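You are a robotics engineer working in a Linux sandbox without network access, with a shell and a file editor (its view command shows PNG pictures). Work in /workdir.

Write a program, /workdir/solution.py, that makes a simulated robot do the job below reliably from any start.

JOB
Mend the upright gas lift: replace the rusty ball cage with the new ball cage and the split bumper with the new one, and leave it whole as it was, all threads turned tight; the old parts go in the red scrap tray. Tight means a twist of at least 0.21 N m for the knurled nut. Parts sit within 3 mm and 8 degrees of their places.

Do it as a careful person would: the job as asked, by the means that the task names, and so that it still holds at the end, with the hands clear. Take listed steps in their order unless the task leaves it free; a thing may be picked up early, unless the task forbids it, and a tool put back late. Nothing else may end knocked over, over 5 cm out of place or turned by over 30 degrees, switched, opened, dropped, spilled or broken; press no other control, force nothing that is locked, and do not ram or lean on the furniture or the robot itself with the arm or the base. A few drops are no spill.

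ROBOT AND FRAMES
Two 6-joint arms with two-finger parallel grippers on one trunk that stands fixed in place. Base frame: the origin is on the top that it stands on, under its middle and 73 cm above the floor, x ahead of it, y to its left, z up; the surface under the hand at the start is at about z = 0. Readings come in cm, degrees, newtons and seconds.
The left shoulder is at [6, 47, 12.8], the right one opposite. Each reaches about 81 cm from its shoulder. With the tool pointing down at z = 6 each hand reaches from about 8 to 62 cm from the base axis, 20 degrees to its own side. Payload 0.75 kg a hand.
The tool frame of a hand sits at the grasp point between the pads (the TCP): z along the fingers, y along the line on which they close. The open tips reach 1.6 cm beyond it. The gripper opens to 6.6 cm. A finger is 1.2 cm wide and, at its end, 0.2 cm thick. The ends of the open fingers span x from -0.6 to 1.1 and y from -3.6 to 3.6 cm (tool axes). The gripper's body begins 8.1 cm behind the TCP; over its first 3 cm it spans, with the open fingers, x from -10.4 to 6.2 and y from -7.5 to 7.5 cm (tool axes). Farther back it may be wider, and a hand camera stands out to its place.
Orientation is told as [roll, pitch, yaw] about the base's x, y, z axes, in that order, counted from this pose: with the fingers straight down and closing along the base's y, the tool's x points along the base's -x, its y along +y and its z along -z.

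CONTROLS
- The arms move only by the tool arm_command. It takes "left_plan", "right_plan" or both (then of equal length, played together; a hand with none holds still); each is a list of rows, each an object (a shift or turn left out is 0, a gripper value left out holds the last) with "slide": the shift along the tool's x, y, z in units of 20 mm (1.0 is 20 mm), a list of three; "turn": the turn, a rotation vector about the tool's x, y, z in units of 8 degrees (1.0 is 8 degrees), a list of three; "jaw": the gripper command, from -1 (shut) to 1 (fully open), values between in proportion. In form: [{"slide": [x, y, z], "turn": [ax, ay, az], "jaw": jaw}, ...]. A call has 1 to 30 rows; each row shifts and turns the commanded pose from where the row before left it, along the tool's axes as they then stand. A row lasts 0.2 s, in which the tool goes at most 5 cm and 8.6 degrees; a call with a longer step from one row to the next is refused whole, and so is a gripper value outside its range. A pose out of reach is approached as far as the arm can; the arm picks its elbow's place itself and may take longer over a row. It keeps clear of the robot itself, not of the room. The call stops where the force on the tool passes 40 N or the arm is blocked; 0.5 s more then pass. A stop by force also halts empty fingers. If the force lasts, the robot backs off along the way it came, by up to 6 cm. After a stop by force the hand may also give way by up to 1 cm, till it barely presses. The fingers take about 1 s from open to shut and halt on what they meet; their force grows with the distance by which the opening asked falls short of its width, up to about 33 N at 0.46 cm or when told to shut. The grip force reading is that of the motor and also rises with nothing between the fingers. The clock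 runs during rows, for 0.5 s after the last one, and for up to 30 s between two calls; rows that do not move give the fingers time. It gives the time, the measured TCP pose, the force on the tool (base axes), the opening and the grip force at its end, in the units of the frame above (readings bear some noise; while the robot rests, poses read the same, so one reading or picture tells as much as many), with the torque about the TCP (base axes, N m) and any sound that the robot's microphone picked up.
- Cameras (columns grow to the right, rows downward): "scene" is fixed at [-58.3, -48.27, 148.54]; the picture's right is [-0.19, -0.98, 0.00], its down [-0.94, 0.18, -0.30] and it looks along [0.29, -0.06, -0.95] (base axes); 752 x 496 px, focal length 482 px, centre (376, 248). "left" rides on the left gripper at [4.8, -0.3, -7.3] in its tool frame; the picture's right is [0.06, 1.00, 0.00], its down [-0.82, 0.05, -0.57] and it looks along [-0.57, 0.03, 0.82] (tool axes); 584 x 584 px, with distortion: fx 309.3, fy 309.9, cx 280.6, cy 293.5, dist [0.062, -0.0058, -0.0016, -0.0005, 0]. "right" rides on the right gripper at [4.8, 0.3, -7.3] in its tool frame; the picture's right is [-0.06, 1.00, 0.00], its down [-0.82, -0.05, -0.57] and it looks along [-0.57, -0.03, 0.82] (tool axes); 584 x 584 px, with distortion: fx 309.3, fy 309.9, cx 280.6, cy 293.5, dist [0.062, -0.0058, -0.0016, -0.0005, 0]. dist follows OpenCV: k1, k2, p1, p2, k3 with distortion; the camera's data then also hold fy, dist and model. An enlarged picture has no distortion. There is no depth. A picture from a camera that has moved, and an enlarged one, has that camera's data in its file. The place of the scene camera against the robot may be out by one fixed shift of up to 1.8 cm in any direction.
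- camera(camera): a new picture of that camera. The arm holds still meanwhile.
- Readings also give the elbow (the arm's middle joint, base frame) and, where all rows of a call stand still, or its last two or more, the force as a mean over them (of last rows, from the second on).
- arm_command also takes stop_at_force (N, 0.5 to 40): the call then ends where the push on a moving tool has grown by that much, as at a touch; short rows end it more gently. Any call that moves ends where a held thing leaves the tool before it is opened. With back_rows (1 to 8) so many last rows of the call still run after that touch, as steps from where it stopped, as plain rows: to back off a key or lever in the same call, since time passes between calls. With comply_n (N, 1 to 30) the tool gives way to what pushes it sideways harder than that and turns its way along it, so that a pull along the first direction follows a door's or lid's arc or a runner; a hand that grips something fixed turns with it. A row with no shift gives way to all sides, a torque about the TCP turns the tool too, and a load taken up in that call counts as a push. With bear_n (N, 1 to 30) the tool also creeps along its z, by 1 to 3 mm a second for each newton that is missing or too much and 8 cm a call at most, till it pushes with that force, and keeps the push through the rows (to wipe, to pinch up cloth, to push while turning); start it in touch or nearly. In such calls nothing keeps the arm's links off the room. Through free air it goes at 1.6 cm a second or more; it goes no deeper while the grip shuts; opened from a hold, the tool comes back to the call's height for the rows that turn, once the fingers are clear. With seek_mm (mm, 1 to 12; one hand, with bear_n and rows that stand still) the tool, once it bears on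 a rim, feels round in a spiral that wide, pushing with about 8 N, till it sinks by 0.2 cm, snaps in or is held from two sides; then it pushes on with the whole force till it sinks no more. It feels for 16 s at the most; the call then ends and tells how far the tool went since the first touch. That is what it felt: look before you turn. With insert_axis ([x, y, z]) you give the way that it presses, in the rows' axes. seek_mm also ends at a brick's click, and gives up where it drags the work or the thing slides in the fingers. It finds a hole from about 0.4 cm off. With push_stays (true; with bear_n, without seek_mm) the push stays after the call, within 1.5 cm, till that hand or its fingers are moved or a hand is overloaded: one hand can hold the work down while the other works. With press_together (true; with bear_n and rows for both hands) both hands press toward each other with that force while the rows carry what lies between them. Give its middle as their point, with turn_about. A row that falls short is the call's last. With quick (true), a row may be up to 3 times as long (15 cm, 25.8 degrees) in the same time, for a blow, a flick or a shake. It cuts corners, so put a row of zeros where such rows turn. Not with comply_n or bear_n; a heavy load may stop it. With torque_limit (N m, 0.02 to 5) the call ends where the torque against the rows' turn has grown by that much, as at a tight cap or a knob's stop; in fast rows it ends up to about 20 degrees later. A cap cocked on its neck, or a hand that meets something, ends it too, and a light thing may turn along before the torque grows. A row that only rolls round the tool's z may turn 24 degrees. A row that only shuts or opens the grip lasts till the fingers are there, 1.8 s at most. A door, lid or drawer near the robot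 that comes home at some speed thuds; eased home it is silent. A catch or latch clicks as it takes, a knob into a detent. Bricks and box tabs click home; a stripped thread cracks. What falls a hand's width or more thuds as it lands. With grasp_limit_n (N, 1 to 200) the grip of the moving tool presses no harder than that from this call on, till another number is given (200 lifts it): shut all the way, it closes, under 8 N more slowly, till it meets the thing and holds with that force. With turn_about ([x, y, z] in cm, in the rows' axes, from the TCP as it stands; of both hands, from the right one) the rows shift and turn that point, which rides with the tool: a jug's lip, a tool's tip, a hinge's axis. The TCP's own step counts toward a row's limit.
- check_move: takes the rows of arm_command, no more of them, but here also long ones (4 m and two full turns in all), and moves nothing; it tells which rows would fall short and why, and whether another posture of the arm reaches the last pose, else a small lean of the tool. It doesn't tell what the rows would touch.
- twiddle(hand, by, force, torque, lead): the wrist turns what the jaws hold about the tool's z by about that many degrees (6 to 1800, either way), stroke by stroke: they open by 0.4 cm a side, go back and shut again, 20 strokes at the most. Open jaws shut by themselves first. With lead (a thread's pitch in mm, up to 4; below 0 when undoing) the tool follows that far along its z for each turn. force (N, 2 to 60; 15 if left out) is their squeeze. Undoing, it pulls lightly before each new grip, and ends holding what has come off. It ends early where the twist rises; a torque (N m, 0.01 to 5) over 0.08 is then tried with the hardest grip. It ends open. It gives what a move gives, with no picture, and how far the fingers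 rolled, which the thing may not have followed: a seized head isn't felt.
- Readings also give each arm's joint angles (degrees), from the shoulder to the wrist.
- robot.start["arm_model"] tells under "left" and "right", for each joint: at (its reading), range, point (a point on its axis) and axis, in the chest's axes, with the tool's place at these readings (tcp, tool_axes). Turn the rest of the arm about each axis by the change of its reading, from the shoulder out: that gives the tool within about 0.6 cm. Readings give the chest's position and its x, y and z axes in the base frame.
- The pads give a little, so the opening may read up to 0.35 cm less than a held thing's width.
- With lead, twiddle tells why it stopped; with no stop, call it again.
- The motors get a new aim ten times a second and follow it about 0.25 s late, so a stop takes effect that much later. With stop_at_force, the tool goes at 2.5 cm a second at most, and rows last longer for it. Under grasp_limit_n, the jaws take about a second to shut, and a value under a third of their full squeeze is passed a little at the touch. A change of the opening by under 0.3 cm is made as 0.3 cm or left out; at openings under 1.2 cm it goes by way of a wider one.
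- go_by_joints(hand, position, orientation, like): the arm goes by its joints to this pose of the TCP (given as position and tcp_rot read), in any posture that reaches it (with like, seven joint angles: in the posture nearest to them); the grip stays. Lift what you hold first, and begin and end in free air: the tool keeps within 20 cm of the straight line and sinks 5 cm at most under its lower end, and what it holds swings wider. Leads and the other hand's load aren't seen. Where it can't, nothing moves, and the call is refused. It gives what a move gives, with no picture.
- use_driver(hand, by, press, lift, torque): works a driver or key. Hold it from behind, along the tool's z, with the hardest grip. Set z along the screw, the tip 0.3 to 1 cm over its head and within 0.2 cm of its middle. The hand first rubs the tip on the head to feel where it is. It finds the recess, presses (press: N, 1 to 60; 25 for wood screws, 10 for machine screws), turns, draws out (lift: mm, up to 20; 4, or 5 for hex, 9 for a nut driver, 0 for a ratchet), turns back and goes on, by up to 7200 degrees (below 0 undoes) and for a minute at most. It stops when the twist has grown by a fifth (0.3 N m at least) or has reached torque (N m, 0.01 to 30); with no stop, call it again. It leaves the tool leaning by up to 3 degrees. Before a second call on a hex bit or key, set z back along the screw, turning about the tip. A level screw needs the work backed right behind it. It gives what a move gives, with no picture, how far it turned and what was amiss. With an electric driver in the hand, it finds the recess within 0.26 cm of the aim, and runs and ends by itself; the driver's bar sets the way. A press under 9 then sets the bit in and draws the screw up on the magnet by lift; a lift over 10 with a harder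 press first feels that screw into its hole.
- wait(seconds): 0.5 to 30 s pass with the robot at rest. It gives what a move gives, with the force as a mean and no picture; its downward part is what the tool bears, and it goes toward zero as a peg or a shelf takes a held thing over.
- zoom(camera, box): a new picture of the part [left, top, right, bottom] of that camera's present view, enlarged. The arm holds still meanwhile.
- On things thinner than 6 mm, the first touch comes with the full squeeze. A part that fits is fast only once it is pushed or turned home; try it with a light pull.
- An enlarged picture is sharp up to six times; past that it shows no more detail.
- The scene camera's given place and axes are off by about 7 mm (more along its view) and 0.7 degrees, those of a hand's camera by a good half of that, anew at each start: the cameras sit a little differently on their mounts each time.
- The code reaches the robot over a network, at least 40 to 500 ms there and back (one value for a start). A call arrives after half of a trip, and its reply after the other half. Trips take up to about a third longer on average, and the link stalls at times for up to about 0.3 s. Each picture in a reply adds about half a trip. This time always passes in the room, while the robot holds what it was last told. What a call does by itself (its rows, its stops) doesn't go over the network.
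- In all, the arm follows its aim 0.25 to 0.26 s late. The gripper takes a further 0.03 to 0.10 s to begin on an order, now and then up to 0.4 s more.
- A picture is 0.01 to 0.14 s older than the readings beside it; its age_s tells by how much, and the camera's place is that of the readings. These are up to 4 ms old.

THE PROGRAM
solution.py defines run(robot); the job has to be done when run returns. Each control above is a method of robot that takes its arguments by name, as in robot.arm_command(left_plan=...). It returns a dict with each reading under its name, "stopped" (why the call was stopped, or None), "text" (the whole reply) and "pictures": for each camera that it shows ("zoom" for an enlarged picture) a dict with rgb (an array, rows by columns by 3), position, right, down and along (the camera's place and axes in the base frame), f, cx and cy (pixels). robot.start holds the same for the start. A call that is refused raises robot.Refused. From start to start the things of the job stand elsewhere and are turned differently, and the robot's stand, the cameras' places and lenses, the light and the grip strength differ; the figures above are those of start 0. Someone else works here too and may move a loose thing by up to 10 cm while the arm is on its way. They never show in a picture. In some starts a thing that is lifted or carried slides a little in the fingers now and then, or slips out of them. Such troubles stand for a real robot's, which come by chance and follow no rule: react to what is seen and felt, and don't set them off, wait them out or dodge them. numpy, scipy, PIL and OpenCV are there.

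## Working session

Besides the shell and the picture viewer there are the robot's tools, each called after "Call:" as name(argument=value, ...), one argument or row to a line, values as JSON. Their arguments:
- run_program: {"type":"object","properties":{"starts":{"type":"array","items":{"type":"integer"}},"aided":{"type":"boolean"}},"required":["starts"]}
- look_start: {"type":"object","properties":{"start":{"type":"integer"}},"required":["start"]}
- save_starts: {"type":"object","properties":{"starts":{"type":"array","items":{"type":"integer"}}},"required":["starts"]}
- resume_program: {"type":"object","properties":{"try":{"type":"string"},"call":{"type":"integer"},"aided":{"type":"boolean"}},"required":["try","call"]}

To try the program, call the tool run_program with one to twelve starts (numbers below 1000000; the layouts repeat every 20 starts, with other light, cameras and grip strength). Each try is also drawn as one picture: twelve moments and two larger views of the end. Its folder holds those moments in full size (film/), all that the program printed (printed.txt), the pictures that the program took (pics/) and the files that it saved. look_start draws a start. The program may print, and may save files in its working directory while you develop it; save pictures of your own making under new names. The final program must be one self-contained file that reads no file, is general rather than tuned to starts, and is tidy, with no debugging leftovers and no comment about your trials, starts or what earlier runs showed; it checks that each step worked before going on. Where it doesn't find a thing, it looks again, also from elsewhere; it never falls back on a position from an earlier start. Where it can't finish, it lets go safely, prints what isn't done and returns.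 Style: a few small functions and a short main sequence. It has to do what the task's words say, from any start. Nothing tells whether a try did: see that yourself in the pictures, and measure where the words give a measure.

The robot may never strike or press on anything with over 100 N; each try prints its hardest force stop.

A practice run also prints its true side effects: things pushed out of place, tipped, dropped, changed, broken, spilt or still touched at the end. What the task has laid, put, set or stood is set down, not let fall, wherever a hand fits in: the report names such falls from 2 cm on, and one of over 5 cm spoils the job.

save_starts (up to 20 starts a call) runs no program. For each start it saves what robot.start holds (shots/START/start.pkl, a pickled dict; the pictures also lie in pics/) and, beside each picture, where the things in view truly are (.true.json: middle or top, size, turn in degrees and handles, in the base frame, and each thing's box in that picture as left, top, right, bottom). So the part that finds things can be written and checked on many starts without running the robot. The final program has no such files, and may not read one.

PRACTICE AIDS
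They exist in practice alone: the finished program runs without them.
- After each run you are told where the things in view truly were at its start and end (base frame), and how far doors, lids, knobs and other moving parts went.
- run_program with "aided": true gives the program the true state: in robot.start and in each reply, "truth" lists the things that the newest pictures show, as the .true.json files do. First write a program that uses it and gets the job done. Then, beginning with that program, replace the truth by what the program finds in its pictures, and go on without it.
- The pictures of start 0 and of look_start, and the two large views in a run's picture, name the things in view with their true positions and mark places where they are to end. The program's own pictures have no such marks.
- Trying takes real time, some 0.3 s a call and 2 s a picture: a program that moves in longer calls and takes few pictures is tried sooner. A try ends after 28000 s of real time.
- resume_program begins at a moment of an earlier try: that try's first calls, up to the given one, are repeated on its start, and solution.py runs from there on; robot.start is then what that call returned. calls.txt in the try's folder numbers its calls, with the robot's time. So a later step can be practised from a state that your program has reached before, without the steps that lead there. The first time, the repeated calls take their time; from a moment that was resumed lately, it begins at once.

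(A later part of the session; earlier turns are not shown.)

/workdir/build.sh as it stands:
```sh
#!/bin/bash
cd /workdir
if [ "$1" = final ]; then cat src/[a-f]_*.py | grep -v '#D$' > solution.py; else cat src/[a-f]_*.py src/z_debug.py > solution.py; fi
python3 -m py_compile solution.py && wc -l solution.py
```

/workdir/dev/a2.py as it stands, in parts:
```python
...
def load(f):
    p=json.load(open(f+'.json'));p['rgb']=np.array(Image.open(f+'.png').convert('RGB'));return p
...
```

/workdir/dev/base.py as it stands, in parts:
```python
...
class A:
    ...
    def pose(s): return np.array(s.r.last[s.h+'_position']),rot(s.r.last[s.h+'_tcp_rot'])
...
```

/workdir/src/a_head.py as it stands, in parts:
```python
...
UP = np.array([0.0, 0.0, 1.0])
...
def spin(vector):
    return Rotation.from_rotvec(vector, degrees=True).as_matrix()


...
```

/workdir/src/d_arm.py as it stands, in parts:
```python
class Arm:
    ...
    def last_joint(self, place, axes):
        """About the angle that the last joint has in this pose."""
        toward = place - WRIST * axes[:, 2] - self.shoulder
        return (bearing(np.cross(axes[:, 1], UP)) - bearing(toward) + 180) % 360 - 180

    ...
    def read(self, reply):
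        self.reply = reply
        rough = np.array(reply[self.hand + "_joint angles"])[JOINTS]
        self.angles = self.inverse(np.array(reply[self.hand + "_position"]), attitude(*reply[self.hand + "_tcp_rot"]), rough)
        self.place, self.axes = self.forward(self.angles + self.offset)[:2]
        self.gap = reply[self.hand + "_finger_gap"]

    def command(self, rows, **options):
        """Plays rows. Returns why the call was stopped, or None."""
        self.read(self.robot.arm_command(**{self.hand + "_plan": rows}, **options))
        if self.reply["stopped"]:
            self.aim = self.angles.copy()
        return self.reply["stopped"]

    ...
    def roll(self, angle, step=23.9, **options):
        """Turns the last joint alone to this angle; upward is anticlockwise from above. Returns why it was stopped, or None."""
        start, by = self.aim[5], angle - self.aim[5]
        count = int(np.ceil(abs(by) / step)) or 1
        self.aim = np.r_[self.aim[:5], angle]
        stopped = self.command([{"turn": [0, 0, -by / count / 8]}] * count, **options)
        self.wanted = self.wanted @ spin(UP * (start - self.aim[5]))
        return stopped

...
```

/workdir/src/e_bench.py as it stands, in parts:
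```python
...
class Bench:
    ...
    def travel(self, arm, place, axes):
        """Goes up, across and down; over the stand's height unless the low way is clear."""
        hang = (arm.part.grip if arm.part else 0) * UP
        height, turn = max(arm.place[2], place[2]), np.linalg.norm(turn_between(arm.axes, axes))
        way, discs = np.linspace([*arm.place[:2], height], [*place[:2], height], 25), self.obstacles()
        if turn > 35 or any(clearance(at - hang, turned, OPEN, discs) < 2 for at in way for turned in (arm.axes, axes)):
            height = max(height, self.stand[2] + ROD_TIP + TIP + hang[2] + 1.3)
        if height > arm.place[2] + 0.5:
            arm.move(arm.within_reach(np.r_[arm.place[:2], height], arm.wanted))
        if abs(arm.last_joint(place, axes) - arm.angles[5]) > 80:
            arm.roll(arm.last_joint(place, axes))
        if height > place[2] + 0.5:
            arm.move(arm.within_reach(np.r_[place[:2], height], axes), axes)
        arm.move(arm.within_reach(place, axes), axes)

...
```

```bash
cd /workdir && cat src/f_job.py src/z_debug.py; cat runs/012_start8/out.txt | tail -30; cat runs/012_start8/calls.txt
```

```text
def shut_on(arm, part, place, axes):
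    """Lowers the open fingers round the part at this place and shuts them."""
    target = part.grasp(place, axes)[0]
    arm.move(target + 0.35 * UP, axes, step=0.8)
    arm.settle(target, 0.1, 0.06, tries=6)
    arm.jaws(0)
    S(arm, 'shut ' + part.name); T(part)  #D
    if not arm.grips(part):
        raise Setback("the fingers missed " + part.name)
    arm.take(part, place)


def let_go(arm, rise):
    """Opens the fingers and draws them up."""
    part, arm.part = arm.part, None
    arm.jaws(part.opening)
    arm.move(arm.within_reach(arm.place + rise * UP, arm.wanted), step=1.5)


def view_stand(bench):
    """Brings the fingers over the rod, measures the stand, and returns the picture."""
    arm = bench.fitter
    bench.use(arm)
    over = bench.stand + [PAD, 0, ROD_TIP + TIP + 1.5]
    arm.move(over, attitude()) if level_distance(arm.place, over) < 1 else bench.travel(arm, over, attitude())
    view = arm.look()
    bench.see_stand(view)
    return view


def lift_off(bench, part):
    """Takes the topmost part off the rod."""
    arm = bench.fitter
    arm.jaws(part.opening)
    if not bench.on_top(view_stand(bench), part):
        raise Setback(part.name + " is not on top of the stack")
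    shut_on(arm, part, bench.stand + part.seat * UP, attitude())
    bench.loose.append(bench.stack.pop())
    arm.move(arm.place + (ROD_TIP + 1.2 - part.seat) * UP, step=0.6)
    arm.move(arm.within_reach(arm.place + [0, 4.5 * arm.side, 0], arm.wanted))
    view = arm.look()
    arm.see_held(view)
    bench.see_stand(view)
    if bench.stack and not bench.on_top(view, bench.stack[-1]):
        raise Setback(bench.stack[-1].name + " came off too")


def pick_up(bench, arm, part, axes):
    """Picks up a loose part, looking at it twice on the way down."""
    bench.use(arm)
    arm.jaws(part.opening)
    for height, span in ((4, 1.5), (1.2, 0.3)):
        over = arm.within_reach(part.grasp(part.place, axes)[0] + (part.height - part.grip + height) * UP, axes)
        bench.travel(arm, over, axes) if height > 2 else arm.move(over)
        view = arm.look()
        part.place = part.spotted(view, part.place, span)
        if part.place is None:
            bench.note(view)
            raise Setback(part.name + " is not where it was")
    place, part.place = part.place, None
    shut_on(arm, part, place - 0.1 * UP, axes)
    arm.move(arm.within_reach(arm.place + 4.5 * UP, axes), step=1)
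    arm.see_held(arm.look())


def set_down(bench, arm, spot, axes):
    """Stands the held part on a spot."""
    part = arm.part
    bench.travel(arm, *arm.holding_at(spot + 4.5 * UP, axes))
    arm.see_held(arm.look())
    target, axes = arm.holding_at(spot, axes)
    arm.move(target + 0.8 * UP, axes, step=1.5)
    arm.move(target, step=0.3, learn=False)
    S(arm, 'down ' + part.name); T(part)  #D
    if arm.place[2] > target[2] + 0.6:
        raise Setback("something lies where " + part.name + " was to go")
    part.place = spot
    let_go(arm, part.height - part.grip + 3)


def park(bench, arm, wish, takers):
    """Sets the held part down on the bare board, near a wished place (ahead of the stand, toward the fitting arm)."""
    set_down(bench, arm, *bench.free_spot(arm, bench.stand + [wish[0], wish[1] * bench.fitter.side, 0], takers))


def fetch(bench, arm, part):
    """Gets a loose part upright into this arm's fingers; from an awkward place it is first brought to a better one."""
    other = bench.other(arm)
    for _ in range(4):
        bench.search()
        if arm.part is part:
            return
        if other.part is part:
            park(bench, other, HANDOVER, [arm])
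        pose = bench.approach(arm, part, part.place)
        if pose:
            pick_up(bench, arm, part, pose[1])
            return
        ways = [(who, pose) for tilt in (0, -12, 12, -24, 24, -36, 36, -48, 48) for who in (arm, other)
                if (pose := bench.approach(who, part, part.place, [tilt]))]
        if ways:
            pick_up(bench, ways[0][0], part, ways[0][1][1])
            park(bench, ways[0][0], HANDOVER, [arm])
    raise Setback(part.name + " cannot be reached")


def take_off(bench, part, wish, taker):
    """Takes a part off the stand and parks it."""
    if part in bench.stack:
        (unscrew if part.shape is NUT else lift_off)(bench, part)
    if bench.fitter.part:
        park(bench, bench.fitter, wish, [taker])
    bench.search()


def scrap(bench, part, end):
    """Lays a loose part in one end of the tray."""
    arm = bench.helper
    bench.search()
    if part.place is not None and bench.in_tray(part.place):
        return
    fetch(bench, arm, part)
    bench.travel(arm, bench.tray[0] + [-3, 0, 12], attitude())
    bench.tray = red_tray(arm.look(), bench.stand[2] + 3)
    P('tray', bench.tray)  #D
    if bench.tray is None:
        raise Setback("the scrap tray is not where it was")
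    middle, along = bench.tray
    along = along * np.sign(along[1])
    set_down(bench, arm, middle + 2 * end * along - 2.2 * UP, attitude(yaw=bearing(along) - 90))
    part.place = part.spotted(arm.look(), part.place - 0.4 * UP, 0.8)
    if part.place is None:
        raise Setback(part.name + " is not in the scrap tray")


def line_up(bench):
    """Brings the held part just over the rod's tip, in line with it."""
    arm = bench.fitter
    bench.travel(arm, *arm.holding_at(bench.stand + [0, 4.5 * arm.side, ROD_TIP + 1.2], attitude()))
    for height in (0.7, 0.25):
        view = arm.look()
        arm.see_held(view)
        bench.see_stand(view)
        target, axes = arm.holding_at(bench.stand + (ROD_TIP + height) * UP, attitude())
        arm.move(target, axes, step=1)
    arm.settle(target, 0.05, 0.15)
    S(arm, 'lined up'); T(arm.part)  #D


def slide_down(bench, seat):
    """Slides the held part down the rod in short steps. False if it sticks on the way."""
    arm = bench.fitter
    for height in np.r_[np.arange(ROD_TIP - 0.35, seat + 0.25, -0.55), seat]:
        target = arm.holding_at(bench.stand + height * UP, attitude())[0]
        arm.move(target, learn=False)
        P('     lower %.2f' % height, arm.place - target, arm.reply[arm.hand + '_contact_force'])  #D
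        if arm.place[2] > target[2] + 0.55:
            return False
    return True


def put_on(bench, part, seat):
    """Gets a loose part and slides it onto the rod, down to this height."""
    fetch(bench, bench.fitter, part)
    line_up(bench)
    if not slide_down(bench, seat):
        T(part)  #D
        raise Setback(part.name + " sticks on the rod")
    T(part)  #D
    bench.loose.remove(part)
    bench.stack.append(part)


def fit_part(bench, part):
    """Fits a loose part and sees that it sits."""
    if part not in bench.stack:
        put_on(bench, part, part.seat + 0.05)
        let_go(bench.fitter, ROD_TIP + 1.5 - part.seat - part.grip)
    if not bench.on_top(view_stand(bench), part):
        raise Setback(part.name + " does not sit in its place")


def nut_rise(bench, nut):
    """How far the nut stands over its seat."""
    view = bench.fitter.look()
    seat = locate(view, bench.shape()[:-1], bench.stand, lean=0.1)[0] + nut.seat * UP
    rises = np.arange(-0.2, 1.5, 0.02)
    return rises[best_shift(view, solid(nut.shape), seat, LEVEL, rises[:, None] * UP)]


def grip_nut(bench, nut, angle):
    """Takes the nut afresh with the last joint at this angle. Returns how far it stands over its seat."""
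    arm = bench.fitter
    arm.jaws(nut.opening)
    rise = nut_rise(bench, nut)
    arm.roll(angle)
    target = bench.stand + (nut.seat + rise + nut.grip + TIP) * UP
    if arm.place[2] > target[2] + 0.6:
        arm.move(target + 0.3 * UP, step=0.8)
    arm.settle(target, 0.12, 0.12)
    arm.jaws(0)
    S(arm, 'grip nut, rise %.2f' % rise); T(nut)  #D
    if not arm.grips(nut):
        raise Setback("the fingers missed " + nut.name)
    return rise


def unscrew(bench, nut):
    """Turns the nut off the rod, stroke by stroke, and lifts it."""
    arm = bench.fitter
    view_stand(bench)
    for _ in range(14):
        rise = grip_nut(bench, nut, -STROKE)
        arm.roll(STROKE)
        if rise > THREAD - 0.13:
            arm.take(nut, bench.stand + (nut.seat + THREAD) * UP)
            arm.jaws(0, force=6)
            arm.move(arm.place + 1.6 * UP, step=0.4, learn=False)
            arm.jaws(0)
            if arm.grips(nut):
                bench.loose.append(bench.stack.pop())
                arm.roll(arm.last_joint(arm.place, attitude()))
                arm.see_held(arm.look())
                return
            arm.part = None
    raise Setback("the nut does not come off")


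def screw_on(bench, nut):
    """Sets the nut on the rod and turns it tight."""
    arm = bench.fitter
    if nut not in bench.stack:
        put_on(bench, nut, nut.seat + THREAD - 0.1)
        arm.part = None
        S(arm, 'nut set'); T(nut)  #D
        arm.roll(-STROKE, step=12, torque_limit=0.3)
    for _ in range(12):
        grip_nut(bench, nut, STROKE)
        stopped = arm.roll(-STROKE, step=12, torque_limit=0.3)
        S(arm, 'do up %s' % stopped); T(nut)  #D
        if stopped:
            break
    for _ in range(4):  #D
        arm.command([{}] * 3); S(arm, 'rest'); P(arm.angles); arm.roll(arm.aim[5] - 2); S(arm, 'more'); T(nut); P(arm.angles, arm.aim[5])  #D
    arm.jaws(nut.opening)
    if nut_rise(bench, nut) > 0.15:
        raise Setback("the nut is not home")


def recover(bench):
    """After a setback: draws the busy hand up, and looks whether a part that it lost has slid down the rod."""
    arm = bench.busy
    part = arm.part
    if not (part and arm.grips(part)):
        arm.part = None
        arm.jaws(min(OPEN, max(4, arm.gap + 1.4)))
    on_rod = level_distance(arm.place, bench.stand) < 2
    height = bench.stand[2] + ROD_TIP + TIP + 1.3 + (part.grip if arm.part else 0) if on_rod else arm.place[2] + 2
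    arm.move(arm.within_reach(np.r_[arm.place[:2], height], arm.wanted), step=0.8)
    if part in bench.lost() and arm is bench.fitter and bench.on_top(view_stand(bench), part):
        bench.loose.remove(part)
        bench.stack.append(part)


def persist(step, bench, *details):
    """Does a step, and tries it again after a setback."""
    for left in range(5, -1, -1):
        try:
            P('STEP', step.__name__, details[0].name if hasattr(details[0], 'name') else '')  #D
            return step(bench, *details)
        except Setback as why:
            P('SETBACK #%d' % REC.n, why)  #D
            if not left:
                raise
            recover(bench)


def get_ready(bench):
    """Finds the stand, calibrates both arms on it, and takes stock of the bench."""
    bench.find_stand()
    for arm in (bench.fitter, bench.helper):
        bench.calibrate(arm)
        bench.note(next(bench.views(arm)))
    bench.search()
    P([(p.name, p.place) for p in bench.loose], bench.tray); cv2.imwrite('dbg/bare.png', bench.bare.astype(np.uint8) * 255)  #D


def run(robot):
    old_bumper = Part("the split bumper", BUMPER, 0.7, 12.5, [-0.5, -0.4, -0.15])
    new_bumper = Part("the new bumper", BUMPER, 0.7, 12.5, [0.1, 0.08, -0.7])
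    lower_washer = Part("the lower washer", WASHER, 0.24, 14.3, [-0.3, -0.2, 0.1])
    old_cage = Part("the rusty ball cage", CAGE, 0.24, 14.9, [-0.35, -0.75, -0.75])
    new_cage = Part("the new ball cage", CAGE, 0.2, 14.9, [0, 0.15, 0.45])
    upper_washer = Part("the upper washer", WASHER, 0.18, 15.7, [-0.3, -0.2, 0.1])
    tube = Part("the outer tube", TUBE, 7.4, 6.0, [-1.5, -1.3, -0.9])
    nut = Part("the knurled nut", NUT, 0.28, 16.8, [-0.5, -0.7, -1.4])
    bench = Bench(robot, [old_bumper, lower_washer, old_cage, upper_washer, tube, nut], [new_bumper, new_cage])
    get_ready(bench)
    for part in reversed(bench.stack[:]):
        if part in (old_cage, old_bumper):
            persist(take_off, bench, part, HANDOVER, bench.helper)
            persist(scrap, bench, part, 1 if part is old_cage else -1)
        else:
            persist(take_off, bench, part, (2, 27 if part is tube else 14), bench.fitter)
    for part in (new_bumper, lower_washer, new_cage, upper_washer, tube):
        persist(fit_part, bench, part)
    persist(screw_on, bench, nut)
    bench.rest(bench.fitter)


# ---------------------------------------------------------------- development harness
import pickle, time, traceback, os
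from PIL import Image
np.set_printoptions(precision=2, suppress=True, linewidth=220)
OUT = open('out.txt', 'w')
def P(*a):
    print(' '.join(' '.join(str(x).split()) if isinstance(x, np.ndarray) else ('%.2f' % x if isinstance(x, float) else str(x)) for x in a), file=OUT, flush=True)
class Rec:
    def __init__(s, robot):
        s.r = robot; s.start = robot.start; s.Refused = robot.Refused; s.log = [('start', {}, robot.start)]; s.n = 0; s.truth = {}
        s.note(robot.start)
    def note(s, o):
        s.now = [t for t in o.get('truth', []) if 'centre' in t]
        for t in o.get('truth', []):
            if 'centre' in t: s.truth[t['name']] = t
    def __getattr__(s, n):
        def f(**k):
            o = getattr(s.r, n)(**k); s.n += 1; s.note(o)
            s.log.append((n, k, {a: b for a, b in o.items() if a != 'pictures'}))
            if o.get('stopped'): P('  #%d' % s.n, n, 'STOPPED', o['stopped'])
            extra = [a for a in o if not a.startswith(('left', 'right', 'chest')) and a not in ('stopped', 'text', 'time', 'truth', 'pictures', 'taken')]
            if extra and n != 'zoom': P('  #%d' % s.n, n, {a: o[a] for a in extra})
            return o
        return f
B = []
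TN = {'the split bumper': 'split bumper', 'the new bumper': 'new bumper', 'the rusty ball cage': 'rusty ball cage', 'the new ball cage': 'new ball cage', 'the outer tube': 'outer tube', 'the knurled nut': 'knurled nut', 'the lower washer': 'bearing washer', 'the upper washer': 'bearing washer'}
def T(part):
    if REC.now: P('      truth', [(t['centre'], t['yaw'], t['tilt']) for t in REC.now if t['name'] == TN[part.name]], 'stand', [(t['centre'], t['yaw'], t['tilt']) for t in REC.now if t['name'] == 'piston stand'])
def S(arm, tag=''):
    r = arm.reply
    P(tag, '#%d' % REC.n, 't%.0f' % r['time'], arm.hand[0], arm.place, turn_between(TOOL_DOWN, arm.axes).round(1), 'gap', arm.gap, 'F', r[arm.hand + '_contact_force'], 'Mz', r[arm.hand + '_moment'][2])
os.makedirs('dbg', exist_ok=True)
_fit = fit; NFIT = [0]; DRAW = [True]
def fit(view, model, place, axes, spread, *a, **k):
    out = _fit(view, model, place, axes, spread, *a, **k)
    if DRAW[0]:
        if not hasattr(view, 'im'): view.im = view.rgb.copy(); view.im[view.masked > 0, 2] = 90; view.name = 'dbg/%03d.jpg' % REC.n
        pts, tg = model(out[1].T @ (view.eye - out[0]))
        px, nr = view.normals(out[0] + pts @ out[1].T, tg @ out[1].T)
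        t, g, seen = view.edges(px, nr, 2)
        for u, ok, s in zip(px, (np.linalg.norm(t - px, axis=1) < 1) & (g > .012), seen):
            if 0 <= u[0] < view.im.shape[1] - 1 and 0 <= u[1] < view.im.shape[0] - 1:
                view.im[int(u[1] + .5), int(u[0] + .5)] = (0, 0, 255) if not s else (0, 255, 0) if ok else (255, 0, 0)
        Image.fromarray(view.im).save(view.name, quality=92, subsampling=0)
    return out
_run = run
def run(robot):
    global REC
    REC = Rec(robot)
    try: _run(REC)
    except Exception: P(traceback.format_exc()); raise
    finally: pickle.dump(REC.log, open('log.pkl', 'wb'))
  File "solution.py", line 622, in calibrate
    self.use(arm)
    ~~~~~~~~^^^^^
  File "solution.py", line 583, in use
    self.rest(self.other(arm))
    ~~~~~~~~~^^^^^^^^^^^^^^^^^
  File "solution.py", line 587, in rest
    self.travel(arm, np.array([arm.shoulder[0] + 16, arm.shoulder[1] * 0.72, 27]), attitude())
    ~~~~~~~~~~~^^^^^^^^^^^^^^^^^^^^^^^^^^^^^^^^^^^^^^^^^^^^^^^^^^^^^^^^^^^^^^^^^^^^^^^^^^^^^^^
  File "solution.py", line 602, in travel
    arm.move(arm.within_reach(place, axes), axes)
    ~~~~~~~~^^^^^^^^^^^^^^^^^^^^^^^^^^^^^^^^^^^^^
  File "solution.py", line 411, in move
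    self.send(aims + aims[-1:])
    ~~~~~~~~~^^^^^^^^^^^^^^^^^^
  File "solution.py", line 391, in send
    if self.command(rows):
       ~~~~~~~~~~~~^^^^^^
  File "solution.py", line 378, in command
    self.read(self.robot.arm_command(**{self.hand + "_plan": rows}, **options))
              ~~~~~~~~~~~~~~~~~~~~~~^^^^^^^^^^^^^^^^^^^^^^^^^^^^^^^^^^^^^^^^^^
  File "solution.py", line 1039, in f
    o = getattr(s.r, n)(**k); s.n += 1; s.note(o)
           ~~~~~~~~~~~~^^
Refused: row 1 steps farther than a row can; nothing moved

1 0.2 s camera
2 2.7 s arm_command
```

```bash
cd /workdir && python3 -c "
import pickle,numpy as np
s=pickle.load(open('shots/8/start.pkl','rb'))
for h in ('left','right'):
    m=s['arm_model'][h]
    print(h); print(np.array(m['axis']).round(2)); print(m['at']); print(m['range']); print(m['tool_axes'])
"; cat runs/012_start8/out.txt | head
```

```text
left
[[ 0.    0.   -1.  ]
 [ 0.63  0.78  0.  ]
 [ 0.    0.    0.  ]
 [ 0.63  0.78  0.  ]
 [-0.77  0.62 -0.14]
 [ 0.63  0.78  0.  ]
 [ 0.02 -0.01  1.  ]]
[38.69, 0.36, 0.01, 81.76, -0.03, 99.1, 38.43]
[[-175.0, 175.0], [-104.0, 70.0], [0.0, 0.0], [2.0, 178.0], [-175.0, 175.0], [-105.0, 126.0], [-175.0, 175.0]]
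[[-0.9999, 0.0035, 0.0155], [0.0037, 0.9999, 0.0136], [-0.0154, 0.0136, -0.9998]]
right
[[ 0.    0.    1.  ]
 [-0.88  0.47  0.  ]
 [ 0.    0.    0.  ]
 [-0.88  0.47  0.  ]
 [ 0.43  0.82  0.38]
 [-0.89  0.46  0.  ]
 [-0.01 -0.02 -1.  ]]
[62.24, 31.68, 0.0, 35.83, 0.13, 113.87, 61.64]
[[-175.0, 175.0], [-104.0, 70.0], [0.0, 0.0], [2.0, 178.0], [-175.0, 175.0], [-105.0, 126.0], [-175.0, 175.0]]
[[-0.9999, -0.0104, 0.0125], [-0.0106, 0.9997, -0.02], [-0.0122, -0.0202, -0.9997]]
Traceback (most recent call last):
  File "solution.py", line 1071, in run
    try: _run(REC)
         ~~~~^^^^^
  File "solution.py", line 1009, in run
    get_ready(bench)
    ~~~~~~~~~^^^^^^^
  File "solution.py", line 993, in get_ready
    bench.calibrate(arm)
    ~~~~~~~~~~~~~~~^^^^^
```

```bash
cd /workdir && python3 - <<'E'
import re
p='src/d_arm.py'; s=open(p).read()
s=s.replace('''        """Turns the last joint alone to this angle; upward is anticlockwise from above. Returns why it was stopped, or None."""
        start, by = self.aim[5], angle - self.aim[5]
        count = int(np.ceil(abs(by) / step)) or 1
        self.aim = np.r_[self.aim[:5], angle]
        stopped = self.command([{"turn": [0, 0, -by / count / 8]}] * count, **options)
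        self.wanted = self.wanted @ spin(UP * (start - self.aim[5]))
''','''        """Turns the last joint alone to this angle, anticlockwise from above. Returns why it was stopped, or None."""
        start = self.side * self.aim[5]
        count = int(np.ceil(abs(angle - start) / step)) or 1
        self.aim = np.r_[self.aim[:5], self.side * angle]
        stopped = self.command([{"turn": [0, 0, (start - angle) / count / 8]}] * count, **options)
        self.wanted = self.wanted @ spin(UP * (start - self.side * self.aim[5]))
''')
s=s.replace('"""About the angle that the last joint has in this pose."""','"""About the angle of the last joint in this pose, anticlockwise from above."""')
open(p,'w').write(s)
p='src/e_bench.py'; s=open(p).read()
s=s.replace("abs(arm.last_joint(place, axes) - arm.angles[5]) > 80","abs(arm.last_joint(place, axes) - arm.side * arm.angles[5]) > 80")
open(p,'w').write(s)
E
./build.sh
```

```text
1073 solution.py
```

Call:
run_program(
  starts=[8],
  aided=true,
)

```text
start 8: the program crashed; ended at 180 s after 93 calls; force stops 0; side effects: gl nut is still touched; picture: runs/013_start8/film.png
truly, at the start (base frame, cm): new bumper middle [26.5, -6.0, 2.9], turned -90.0 degrees; new ball cage middle [26.5, 1.0, 2.4], turned -90.0 degrees; outer tube middle [30.5, 14.0, 12.6], turned -90.0 degrees; knurled nut middle [30.5, 14.0, 18.6], turned -90.0 degrees; red scrap tray top [38.5, -5.0, 1.6], turned -90.0 degrees; piston stand middle [30.5, 14.0, 10.3], turned -90.0 degrees; red scrap tray middle [38.5, -5.0, 2.7], turned -90.0 degrees; repair kit board middle [33.5, 14.0, 1.4], turned -90.0 degrees; gas lift leaflet middle [60.4, 13.0, 13.3], turned -88.0 degrees
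truly, at the end (base frame, cm): new bumper middle [26.5, -6.0, 2.9], turned -90.0 degrees; new ball cage middle [26.5, 1.0, 2.4], turned -90.0 degrees; outer tube middle [30.5, 14.0, 12.6], turned -90.0 degrees; knurled nut middle [30.8, 13.8, 20.9], turned -109.0 degrees; red scrap tray top [38.5, -5.0, 1.6], turned -90.0 degrees; piston stand middle [30.5, 14.0, 10.3], turned -90.0 degrees; repair kit board middle [33.5, 14.0, 1.4], turned -90.0 degrees; red scrap tray middle [38.5, -5.0, 2.7], turned -90.0 degrees; gas lift leaflet middle [60.4, 13.0, 13.3], turned -88.0 degrees
Traceback (most recent call last):
  File "solution.py", line 1071, in run
    try: _run(REC)
         ~~~~^^^^^
  File "solution.py", line 1015, in run
    persist(take_off, bench, part, (2, 27 if part is tube else 14), bench.fitter)
    ~~~~~~~^^^^^^^^^^^^^^^^^^^^^^^^^^^^^^^^^^^^^^^^^^^^^^^^^^^^^^^^^^^^^^^^^^^^^^
  File "solution.py", line 981, in persist
    return step(bench, *details)
  File "solution.py", line 823, in take_off
    park(bench, bench.fitter, wish, [taker])
    ~~~~^^^^^^^^^^^^^^^^^^^^^^^^^^^^^^^^^^^^
  File "solution.py", line 794, in park
    set_down(bench, arm, *bench.free_spot(arm, bench.stand + [wish[0], wish[1] * bench.fitter.side, 0], takers))
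                          ~~~~~~~~~~~~~~~^^^^^^^^^^^^^^^^^^^^^^^^^^^^^^^^^^^^^^^^^^^^^^^^^^^^^^^^^^^^^^^^^^^^^^
  File "solution.py", line 686, in free_spot
    pose = self.approach(arm, part, spot, pose=arm.holding_at)
  File "solution.py", line 572, in approach
    discs = discs[(discs[:, 2] > place[2] + 0.3) | (level_distance(discs, place) > discs[:, 3])]
                                                    ~~~~~~~~~~~~~~^^^^^^^^^^^^^^
  File "solution.py", line 63, in level_distance
    return np.linalg.norm((a - b)[..., :2], axis=-1)
                           ~~^~~
ValueError: operands could not be broadcast together with shapes (40,4) (3,)
```

```bash
cd /workdir && sed -i 's/return np.linalg.norm((a - b)\[..., :2\], axis=-1)/return np.linalg.norm(a[..., :2] - b[..., :2], axis=-1)/' src/a_head.py && grep -n "def level_distance" -A2 src/a_head.py && ./build.sh && cat runs/013_start8/out.txt | head -80
```

```text
62:def level_distance(a, b):
63-    return np.linalg.norm(a[..., :2] - b[..., :2], axis=-1)
64-
1073 solution.py
left mount 1.00 [ 4.74 0.21 -7.05]
left sight [31.58 14.58 1.02] [ 1.26 -1.48 -0. ] 0.76
left cal [ 0. -0.01 -0.01 2. -0.15 -0. 30.33 13.52 12.99] res 0.02
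left sight [30.2 13.51 0.94] [0.07 0.05 0. ] 0.90
left cal [-0. 0.11 -0.13 2. -0.21 1.03 30.39 13.48 12.95] res 0.19
left sight [30.34 13.52 0.91] [-0.17 0.12 -0. ] 0.87
left cal [-0. 0.03 -0.1 1.93 -0.13 0.94 30.37 13.57 12.98] res 0.74
left sight [30.36 13.58 1.02] [ 0.03 -0.09 0. ] 0.72
left cal [-0. 0.07 -0.13 1.96 -0.13 0.91 30.36 13.55 12.98] res 0.77
right mount 1.00 [ 5.77 0.4 -7.78]
right sight [28.02 14.6 1.3 ] [0.6 2.62 0. ] 0.75
right cal [ 0.06 -0.1 0.45 -2.91 -0.63 -0.09 30.44 13.93 13.19] res 1.91
right sight [30.73 14.25 1.34] [0.12 0.07 0. ] 0.75
right cal [ 1. 0.03 0.43 -2.95 -0.6 3.12 30.49 13.99 13.15] res 2.17
right sight [30.43 13.92 1.16] [-0.06 -0.08 0. ] 0.77
right cal [ 1.04 0.08 0.38 -2.91 -0.6 3.42 30.49 13.97 13.14] res 2.11
right sight [30.47 13.95 1.17] [-0.01 0.05 0. ] 0.75
right cal [ 1.05 0.09 0.37 -2.92 -0.61 3.42 30.49 13.98 13.15] res 2.12
   spotted? the new bumper [26.66 -6.23 1.74] 0.97 tone [ 0.06 0.03 -0.64] dist 31
   spotted? the new ball cage [26.45 0.75 2.33] 0.93 tone [-0. 0.08 0.34] dist 31
[('the new bumper', array([26.66, -6.23,  1.74])), ('the new ball cage', array([26.45,  0.75,  2.33]))] (array([38.1 , -5.1 ,  3.98]), array([0., 1., 0.]))
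STEP take_off the knurled nut
   stand [30.31 13.59 1.07] 0.70
grip nut, rise -0.04 #39 t70 l [30.26 13.6 19.6 ] [ 0.4 0. 141.7] gap 2.85 F [5.5, -9.4, 2.6] Mz 0.05
      truth [([30.5, 14.0, 18.6], -90.0, 0)] stand [([30.5, 14.0, 10.3], -90.0, 0)]
grip nut, rise 0.26 #45 t82 l [30.32 13.58 20.15] [ -0.2 0.1 142.5] gap 2.85 F [-0.4, 2.0, -1.4] Mz 0.09
      truth [([30.5, 14.0, 18.7], -134.0, 0)] stand [([30.5, 14.0, 10.3], -90.0, 0)]
grip nut, rise 0.34 #52 t96 l [30.24 13.62 19.79] [ 0.5 0.1 142.3] gap 2.88 F [-2.8, 2.1, 0.5] Mz 0.05
      truth [([30.5, 14.0, 18.9], -165.0, 0)] stand [([30.5, 14.0, 10.3], -90.0, 0)]
grip nut, rise 0.46 #60 t112 l [30.2 13.64 20.15] [ -0.4 0.5 142.3] gap 2.67 F [2.6, -3.9, 2.2] Mz 0.06
      truth [([30.5, 14.0, 19.0], 165.0, 0)] stand [([30.5, 14.0, 10.3], -90.0, 0)]
grip nut, rise 0.60 #68 t128 l [30.36 13.55 20.38] [ -1. 0.7 142.3] gap 2.80 F [0.2, -0.6, -0.2] Mz 0.05
      truth [([30.5, 14.0, 19.1], 133.0, 0)] stand [([30.5, 14.0, 10.3], -90.0, 0)]
grip nut, rise 0.74 #74 t141 l [30.39 13.52 20.54] [ -1. 0.8 142.5] gap 2.88 F [3.6, -4.9, 3.3] Mz 0.07
      truth [([30.5, 14.0, 19.2], 94.0, 0)] stand [([30.5, 14.0, 10.3], -90.0, 0)]
  #77 arm_command STOPPED stopped in row 7 (left hand): the held thing left the tool; the commanded pose is now the measured one
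  #77 arm_command {'stopped in row 7 (left hand)': 'the held thing left the tool; the commanded pose is now the measured one'}
SETBACK #77 stopped in row 7 (left hand): the held thing left the tool; the commanded pose is now the measured one
STEP take_off the knurled nut
   stand [30.32 13.57 0.96] 0.65
grip nut, rise 0.72 #87 t168 l [30.32 13.58 20.31] [ 0.5 0.1 143.1] gap 2.85 F [0.9, -0.5, 4.4] Mz 0.00
      truth [([30.5, 14.0, 19.3], 46.0, 0)] stand [([30.5, 14.0, 10.3], -90.0, 0)]
   held the knurled nut [-0.18 0. 1.75] lean [-2.69 -0.55] 0.75
Traceback (most recent call last):
  File "solution.py", line 1071, in run
    try: _run(REC)
         ~~~~^^^^^
  File "solution.py", line 1015, in run
    persist(take_off, bench, part, (2, 27 if part is tube else 14), bench.fitter)
    ~~~~~~~^^^^^^^^^^^^^^^^^^^^^^^^^^^^^^^^^^^^^^^^^^^^^^^^^^^^^^^^^^^^^^^^^^^^^^
  File "solution.py", line 981, in persist
    return step(bench, *details)
  File "solution.py", line 823, in take_off
    park(bench, bench.fitter, wish, [taker])
    ~~~~^^^^^^^^^^^^^^^^^^^^^^^^^^^^^^^^^^^^
  File "solution.py", line 794, in park
    set_down(bench, arm, *bench.free_spot(arm, bench.stand + [wish[0], wish[1] * bench.fitter.side, 0], takers))
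                          ~~~~~~~~~~~~~~~^^^^^^^^^^^^^^^^^^^^^^^^^^^^^^^^^^^^^^^^^^^^^^^^^^^^^^^^^^^^^^^^^^^^^^
  File "solution.py", line 686, in free_spot
    pose = self.approach(arm, part, spot, pose=arm.holding_at)
  File "solution.py", line 572, in approach
    discs = discs[(discs[:, 2] > place[2] + 0.3) | (level_distance(discs, place) > discs[:, 3])]
                                                    ~~~~~~~~~~~~~~^^^^^^^^^^^^^^
  File "solution.py", line 63, in level_distance
    return np.linalg.norm((a - b)[..., :2], axis=-1)
                           ~~^~~
ValueError: operands could not be broadcast together with shapes (40,4) (3,) 
```

Call:
run_program(
  starts=[8],
  aided=true,
)

```text
start 8: the program crashed; ended at 592 s after 317 calls; force stops 0; side effects: gl bumper old is still touched; picture: runs/014_start8/film.png
truly, at the start (base frame, cm): new bumper middle [26.5, -6.0, 2.9], turned -90.0 degrees; new ball cage middle [26.5, 1.0, 2.4], turned -90.0 degrees; outer tube middle [30.5, 14.0, 12.6], turned -90.0 degrees; knurled nut middle [30.5, 14.0, 18.6], turned -90.0 degrees; red scrap tray top [38.5, -5.0, 1.6], turned -90.0 degrees; piston stand middle [30.5, 14.0, 10.3], turned -90.0 degrees; red scrap tray middle [38.5, -5.0, 2.7], turned -90.0 degrees; repair kit board middle [33.5, 14.0, 1.4], turned -90.0 degrees; gas lift leaflet middle [60.4, 13.0, 13.3], turned -88.0 degrees
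truly, at the end (base frame, cm): new bumper middle [26.5, -6.0, 2.9], turned -90.0 degrees; bearing washer middle [37.7, 29.8, 1.5], turned -101.0 degrees; new ball cage middle [26.5, 1.0, 2.4], turned -90.0 degrees; outer tube middle [29.5, 39.6, 6.6], turned -106.0 degrees; rusty ball cage middle [37.5, -2.9, 2.0], turned -99.0 degrees; split bumper middle [22.2, 0.0, 2.1], turned -113.0 degrees; red scrap tray top [38.5, -5.0, 1.6], turned -90.0 degrees; piston stand middle [30.5, 14.0, 10.3], turned -90.0 degrees; red scrap tray middle [38.5, -5.0, 2.7], turned -90.0 degrees; repair kit board middle [33.5, 14.0, 1.4], turned -90.0 degrees; gas lift leaflet middle [60.4, 13.0, 13.3], turned -88.0 degrees
Traceback (most recent call last):
  File "solution.py", line 1071, in run
    try: _run(REC)
         ~~~~^^^^^
  File "solution.py", line 1013, in run
    persist(scrap, bench, part, 1 if part is old_cage else -1)
    ~~~~~~~^^^^^^^^^^^^^^^^^^^^^^^^^^^^^^^^^^^^^^^^^^^^^^^^^^^
  File "solution.py", line 981, in persist
    return step(bench, *details)
  File "solution.py", line 833, in scrap
    fetch(bench, arm, part)
    ~~~~~^^^^^^^^^^^^^^^^^^
  File "solution.py", line 808, in fetch
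    pick_up(bench, arm, part, pose[1])
    ~~~~~~~^^^^^^^^^^^^^^^^^^^^^^^^^^^
  File "solution.py", line 772, in pick_up
    shut_on(arm, part, place - 0.1 * UP, axes)
    ~~~~~~~^^^^^^^^^^^^^^^^^^^^^^^^^^^^^^^^^^^
  File "solution.py", line 720, in shut_on
    raise Setback("the fingers missed " + part.name)
<run_path>.Setback: the fingers missed the split bumper
```

```bash
cd /workdir && sed -n '40,400p' runs/014_start8/out.txt | cut -c1-220
```

```text
   stand [30.27 13.59 1.03] 0.64
grip nut, rise 0.76 #85 t165 l [30.32 13.59 20.56] [ 0. 0.1 143.1] gap 2.85 F [-1.4, -0.6, 2.4] Mz 0.10
      truth [([30.5, 14.0, 19.3], 45.0, 0)] stand [([30.5, 14.0, 10.3], -90.0, 0)]
   held the knurled nut [-0.18 0.01 1.91] lean [-1.23 0.44] 0.86
   held the knurled nut [-0.24 0.02 1.98] lean [-0.23 -0.37] 0.77
down the knurled nut #96 t187 l [32.24 27.45 3.11] [-0.7 -0.2 0. ] gap 2.70 F [-2.2, 0.9, 4.1] Mz 0.10
      truth [([32.6, 27.8, 1.9], -108.0, 1)] stand [([30.5, 14.0, 10.3], -90.0, 0)]
STEP take_off the outer tube
   stand [30.27 13.6 1.08] 0.76
   on top the outer tube 1.00 [0.19 0.12 0.12 0.18]
shut the outer tube #107 t208 l [30.66 13.58 16.22] [0.4 0.1 0.1] gap 4.72 F [-2.5, 4.0, 1.1] Mz 0.03
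      truth [([30.5, 14.0, 12.6], -105.0, 0)] stand [([30.5, 14.0, 10.3], -90.0, 0)]
   held the outer tube [ 0.41 -0.05 9.09] lean [0.7 0.16] 0.91
   stand [30.33 13.56 1.02] 0.74
   on top the upper washer 0.43 [0.57 0.23 0.24 0.43]
SETBACK #110 the upper washer came off too
STEP take_off the outer tube
   held the outer tube [ 0.4 -0.05 9.08] lean [0.76 0.16] 0.98
down the outer tube #116 t230 l [30. 39.32 10.23] [-0.2 0.6 0.2] gap 4.70 F [-0.8, 0.7, 5.7] Mz -0.03
      truth [([29.5, 39.7, 6.6], -106.0, 1)] stand [([30.5, 14.0, 10.3], -90.0, 0)]
STEP take_off the upper washer
   stand [30.27 13.57 1.03] 0.77
   on top the upper washer 0.80 [0.49 0.44 0.42 0.8 ]
shut the upper washer #129 t253 l [30.49 13.57 18.52] [0.5 0.2 0.1] gap 2.38 F [5.8, -8.2, 3.9] Mz 0.07
      truth [([30.5, 14.0, 15.8], -91.0, 0), ([30.5, 14.0, 17.2], -105.0, 0)] stand [([30.5, 14.0, 10.3], -90.0, 0)]
   held the upper washer [ 0.22 -0. 1.68] lean [0.08 0.25] 0.99
   stand [30.28 13.58 1.01] 0.85
   on top the rusty ball cage 0.90 [0.42 0.67 0.9 0.27]
   held the upper washer [0.21 0. 1.68] lean [0.34 0.01] 1.00
down the upper washer #137 t268 l [36.69 23.89 2.87] [-0.1 0.2 -0.1] gap 2.30 F [-0.3, -1.5, 9.1] Mz 0.07
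      truth [([36.7, 24.3, 1.5], -111.0, 0)] stand [([30.5, 14.0, 10.3], -90.0, 0)]
STEP take_off the rusty ball cage
   stand [30.32 13.63 1.05] 0.83
   on top the rusty ball cage 0.75 [0.49 0.68 0.75 0.16]
shut the rusty ball cage #146 t284 l [30.61 13.54 17.76] [ 0.3 0.3 -0.2] gap 2.48 F [-3.2, 2.7, -0.5] Mz 0.07
      truth [([30.5, 13.9, 16.5], -91.0, 0)] stand [([30.5, 14.0, 10.3], -90.0, 0)]
   held the rusty ball cage [ 0.28 -0.01 1.85] lean [1.64 0.12] 0.86
   stand [30.3 13.6 1. ] 0.81
   on top the lower washer 0.95 [0.43 0.95 0.22 0.33]
   held the rusty ball cage [ 0.28 -0.01 1.85] lean [1.79 0.57] 0.78
down the rusty ball cage #154 t300 l [22. -0.62 2.94] [ 0.7 1.6 -0.1] gap 2.48 F [1.1, -1.7, 5.2] Mz 0.01
      truth [([22.0, -0.3, 1.6], -91.0, 1)] stand [([30.5, 14.0, 10.3], -90.0, 0)]
STEP scrap the rusty ball cage
   spotted? the rusty ball cage [21.9 -0.55 1.15] 0.96 tone [-0.43 -0.75 -0.78] dist 15
   spotted? the rusty ball cage [21.85 -0.55 1.18] 0.95 tone [-0.53 -0.85 -0.86] dist 12
   unsettled [0.05 0.11 0.05]
shut the rusty ball cage #172 t334 r [22.1 -0.69 2.87] [-0.5 0.1 -0.3] gap 2.48 F [1.1, -0.1, 0.1] Mz -0.03
      truth [([22.0, -0.5, 1.6], -91.0, 0)] stand [([30.5, 14.0, 10.3], -90.0, 0)]
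   held the rusty ball cage [ 0.17 -0.01 1.81] lean [ 1.79 -0.82] 0.91
tray (array([37.5, -5.1,  4. ]), array([0., 1., 0.]))
   held the rusty ball cage [ 0.18 -0.01 1.8 ] lean [ 1.79 -0.71] 0.85
down the rusty ball cage #182 t352 r [37.64 -3.03 3.46] [-0.6 1.9 -0.2] gap 2.45 F [5.0, 6.6, 1.4] Mz -0.10
      truth [([37.5, -2.9, 2.2], -98.0, 2)] stand [([30.5, 14.0, 10.3], -90.0, 0)]
   spotted? the rusty ball cage [37.36 -3.09 1.56] 0.95 tone [-0.52 -0.84 -0.84] dist 14
STEP take_off the lower washer
   stand [30.31 13.61 1.04] 0.79
   on top the lower washer 0.97 [0.28 0.97 0.39 0.3 ]
shut the lower washer #197 t380 l [30.54 13.67 17.12] [0.5 0.5 0.3] gap 2.48 F [-0.1, -0.2, 0.6] Mz 0.08
      truth [([30.5, 14.1, 15.8], -91.0, 0), ([36.7, 24.3, 1.5], -111.0, 0)] stand [([30.5, 14.0, 10.3], -90.0, 0)]
   held the lower washer [ 0.3 -0.01 1.69] lean [0.67 0.5 ] 0.95
   stand [30.27 13.59 1.01] 0.81
   on top the split bumper 0.87 [0.87 0.32 0.37 0.25]
   held the lower washer [ 0.31 -0.01 1.67] lean [0.44 0.4 ] 0.97
down the lower washer #205 t397 l [37.84 29.3 2.88] [ 0. 0.4 -9.7] gap 2.48 F [0.8, 0.1, 6.0] Mz 0.02
      truth [([37.7, 29.8, 1.5], -101.0, 1), ([36.7, 24.3, 1.5], -111.0, 0)] stand [([30.5, 14.0, 10.3], -90.0, 0)]
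STEP take_off the split bumper
   stand [30.28 13.59 1.05] 0.78
   on top the split bumper 0.74 [0.74 0.36 0.42 0.24]
shut the split bumper #215 t420 l [30.52 13.62 15.81] [ 0.5 0.4 -0.3] gap 2.38 F [1.8, -0.4, 0.0] Mz 0.08
      truth [([30.5, 14.0, 14.6], -91.0, 0)] stand [([30.5, 14.0, 10.3], -90.0, 0)]
   held the split bumper [ 0.25 -0.01 2.2 ] lean [0.39 0.48] 0.95
   stand [30.29 13.57 1.02] 0.78
   held the split bumper [ 0.25 -0.01 2.18] lean [0.52 0.35] 0.86
down the split bumper #223 t436 l [21.99 -0.55 3.44] [0.4 0. 0.1] gap 2.38 F [2.6, -3.0, 0.9] Mz -0.07
      truth [([22.1, -0.2, 2.2], -91.0, 0)] stand [([30.5, 14.0, 10.3], -90.0, 0)]
STEP scrap the split bumper
   spotted? the split bumper [22.02 -0.47 1.18] 0.97 tone [-0.4 -0.31 -0.09] dist 16
   spotted? the split bumper [21.97 -0.45 1.27] 0.97 tone [-0.53 -0.44 -0.21] dist 14
shut the split bumper #238 t466 r [22.31 -0.37 3.48] [ 0. 0.1 -0.1] gap 2.00 F [-2.5, -4.5, 1.4] Mz -0.07
      truth [([22.1, -0.1, 2.1], -91.0, 1)] stand [([30.5, 14.0, 10.3], -90.0, 0)]
SETBACK #238 the fingers missed the split bumper
STEP scrap the split bumper
   spotted? the split bumper [22.16 -0.32 0.96] 0.95 tone [-0.5 -0.41 -0.19] dist 31
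   spotted? the split bumper [22.02 -0.39 1.15] 0.97 tone [-0.37 -0.28 -0.06] dist 16
   spotted? the split bumper [21.99 -0.39 1.21] 0.96 tone [-0.53 -0.44 -0.21] dist 14
shut the split bumper #252 t489 r [22.2 -0.3 3.39] [-0.3 -0.1 0.4] gap 2.00 F [-3.1, -11.2, 0.2] Mz -0.04
      truth [([22.1, -0.1, 2.1], -97.0, 0)] stand [([30.5, 14.0, 10.3], -90.0, 0)]
SETBACK #252 the fingers missed the split bumper
STEP scrap the split bumper
   spotted? the split bumper [22.15 -0.23 0.85] 0.95 tone [-0.5 -0.42 -0.19] dist 31
   spotted? the split bumper [22. -0.31 1.13] 0.99 tone [-0.3 -0.21 0.02] dist 16
   spotted? the split bumper [21.95 -0.31 1.18] 0.97 tone [-0.48 -0.4 -0.17] dist 14
shut the split bumper #266 t512 r [22.26 -0.31 3.45] [-0.2 -0.2 0.1] gap 1.88 F [-3.0, -9.5, 0.1] Mz 0.09
      truth [([22.2, -0.1, 2.1], -112.0, 1)] stand [([30.5, 14.0, 10.3], -90.0, 0)]
SETBACK #266 the fingers missed the split bumper
STEP scrap the split bumper
   spotted? the split bumper [22.21 -0.27 0.92] 0.93 tone [-0.46 -0.37 -0.15] dist 31
   spotted? the split bumper [22.05 -0.33 1.16] 0.99 tone [-0.38 -0.29 -0.07] dist 16
   spotted? the split bumper [22.02 -0.35 1.17] 0.97 tone [-0.42 -0.32 -0.1 ] dist 13
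   unsettled [ 0. -0.02 0.12]
shut the split bumper #285 t541 r [22.31 -0.31 3.28] [-0.3 0. -0. ] gap 1.88 F [-0.8, -3.8, 0.7] Mz -0.01
      truth [([22.2, -0.1, 2.2], -113.0, 2)] stand [([30.5, 14.0, 10.3], -90.0, 0)]
SETBACK #285 the fingers missed the split bumper
STEP scrap the split bumper
   spotted? the split bumper [22.24 -0.28 0.91] 0.93 tone [-0.42 -0.33 -0.11] dist 31
   spotted? the split bumper [22.06 -0.36 1.16] 0.98 tone [-0.44 -0.36 -0.13] dist 16
   spotted? the split bumper [22.04 -0.36 1.2 ] 0.97 tone [-0.5 -0.41 -0.18] dist 13
shut the split bumper #299 t564 r [22.44 -0.26 3.44] [-0. -0. 0.6] gap 1.88 F [-2.0, -6.1, 0.5] Mz 0.08
      truth [([22.2, -0.1, 2.1], -113.0, 1)] stand [([30.5, 14.0, 10.3], -90.0, 0)]
SETBACK #299 the fingers missed the split bumper
STEP scrap the split bumper
   spotted? the split bumper [22.22 -0.22 0.88] 0.95 tone [-0.46 -0.37 -0.15] dist 31
   spotted? the split bumper [22.09 -0.29 1.17] 0.97 tone [-0.41 -0.32 -0.1 ] dist 16
   spotted? the split bumper [22.05 -0.31 1.2 ] 0.98 tone [-0.56 -0.48 -0.25] dist 14
shut the split bumper #317 t592 r [22.35 -0.27 3.43] [-0. -0. 0.3] gap 1.88 F [4.6, 11.4, 0.2] Mz -0.02
      truth [([22.2, 0.0, 2.1], -113.0, 0)] stand [([30.5, 14.0, 10.3], -90.0, 0)]
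SETBACK #317 the fingers missed the split bumper
Traceback (most recent call last):
  File "solution.py", line 1071, in run
    try: _run(REC)
         ~~~~^^^^^
  File "solution.py", line 1013, in run
    persist(scrap, bench, part, 1 if part is old_cage else -1)
    ~~~~~~~^^^^^^^^^^^^^^^^^^^^^^^^^^^^^^^^^^^^^^^^^^^^^^^^^^^
  File "solution.py", line 981, in persist
    return step(bench, *details)
  File "solution.py", line 833, in scrap
    fetch(bench, arm, part)
    ~~~~~^^^^^^^^^^^^^^^^^^
  File "solution.py", line 808, in fetch
    pick_up(bench, arm, part, pose[1])
    ~~~~~~~^^^^^^^^^^^^^^^^^^^^^^^^^^^
  File "solution.py", line 772, in pick_up
    shut_on(arm, part, place - 0.1 * UP, axes)
    ~~~~~~~^^^^^^^^^^^^^^^^^^^^^^^^^^^^^^^^^^^
  File "solution.py", line 720, in shut_on
    raise Setback("the fingers missed " + part.name)
<run_path>.Setback: the fingers missed the split bumper
```

```bash
cd /workdir && ls runs/014_start8/dbg | tr '\n' ' '; ls runs/014_start8/pics | tail -40 | tr '\n' ' '; python3 - <<'E'
import pickle
L=pickle.load(open('runs/014_start8/log.pkl','rb'))
for i in list(range(212,226))+list(range(234,242)):
    n,k,o=L[i]
    print(i,n,{a:(b if not a.endswith('plan') else (len(b),b[0].get('jaw'))) for a,b in k.items()},o['left_finger_gap'],o['left_grip_force'],o['right_finger_gap'],o['right_grip_force'])
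E
```

```text
001.jpg 004.jpg 005.jpg 007.jpg 009.jpg 011.jpg 013.jpg 017.jpg 018.jpg 020.jpg 022.jpg 024.jpg 027.jpg 032.jpg 034.jpg 041.jpg 048.jpg 055.jpg 061.jpg 069.jpg 079.jpg 081.jpg 091.jpg 094.jpg 102.jpg 110.jpg 114.jpg 122.jpg 132.jpg 135.jpg 143.jpg 149.jpg 152.jpg 162.jpg 164.jpg 174.jpg 180.jpg 185.jpg 191.jpg 200.jpg 203.jpg 211.jpg 218.jpg 221.jpg 231.jpg 233.jpg 243.jpg 247.jpg 249.jpg 257.jpg 261.jpg 263.jpg 271.jpg 275.jpg 277.jpg 290.jpg 294.jpg 296.jpg 304.jpg 308.jpg 310.jpg bare.png 249_left.json 249_left.png 257_left.json 257_left.png 260_left.json 260_left.png 271_right.json 271_right.png 273_right.json 273_right.png 284_right.json 284_right.png 288_right.json 288_right.png 290_right.json 290_right.png 299_right.json 299_right.png 303_right.json 303_right.png 305_right.json 305_right.png 314_right.json 314_right.png 318_right.json 318_right.png 320_right.json 320_right.png 334_right.json 334_right.png 338_right.json 338_right.png 340_right.json 340_right.png 349_right.json 349_right.png 353_right.json 353_right.png 355_right.json 355_right.png 212 arm_command {'left_plan': (11, None)} 3.98 0.0 3.95 0.1
213 arm_command {'left_plan': (2, None)} 3.98 0.1 3.95 0.0
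214 arm_command {'left_plan': (2, None)} 3.98 0.0 3.95 0.0
215 arm_command {'left_plan': (1, -1.0), 'grasp_limit_n': 200} 2.38 33.3 3.95 0.0
216 arm_command {'left_plan': (15, None)} 2.38 32.7 3.95 0.1
217 arm_command {'left_plan': (3, None)} 2.38 33.1 3.95 0.0Traceback (most recent call last):
  File "<stdin>", line 5, in <module>
KeyError: 'left_finger_gap'
```

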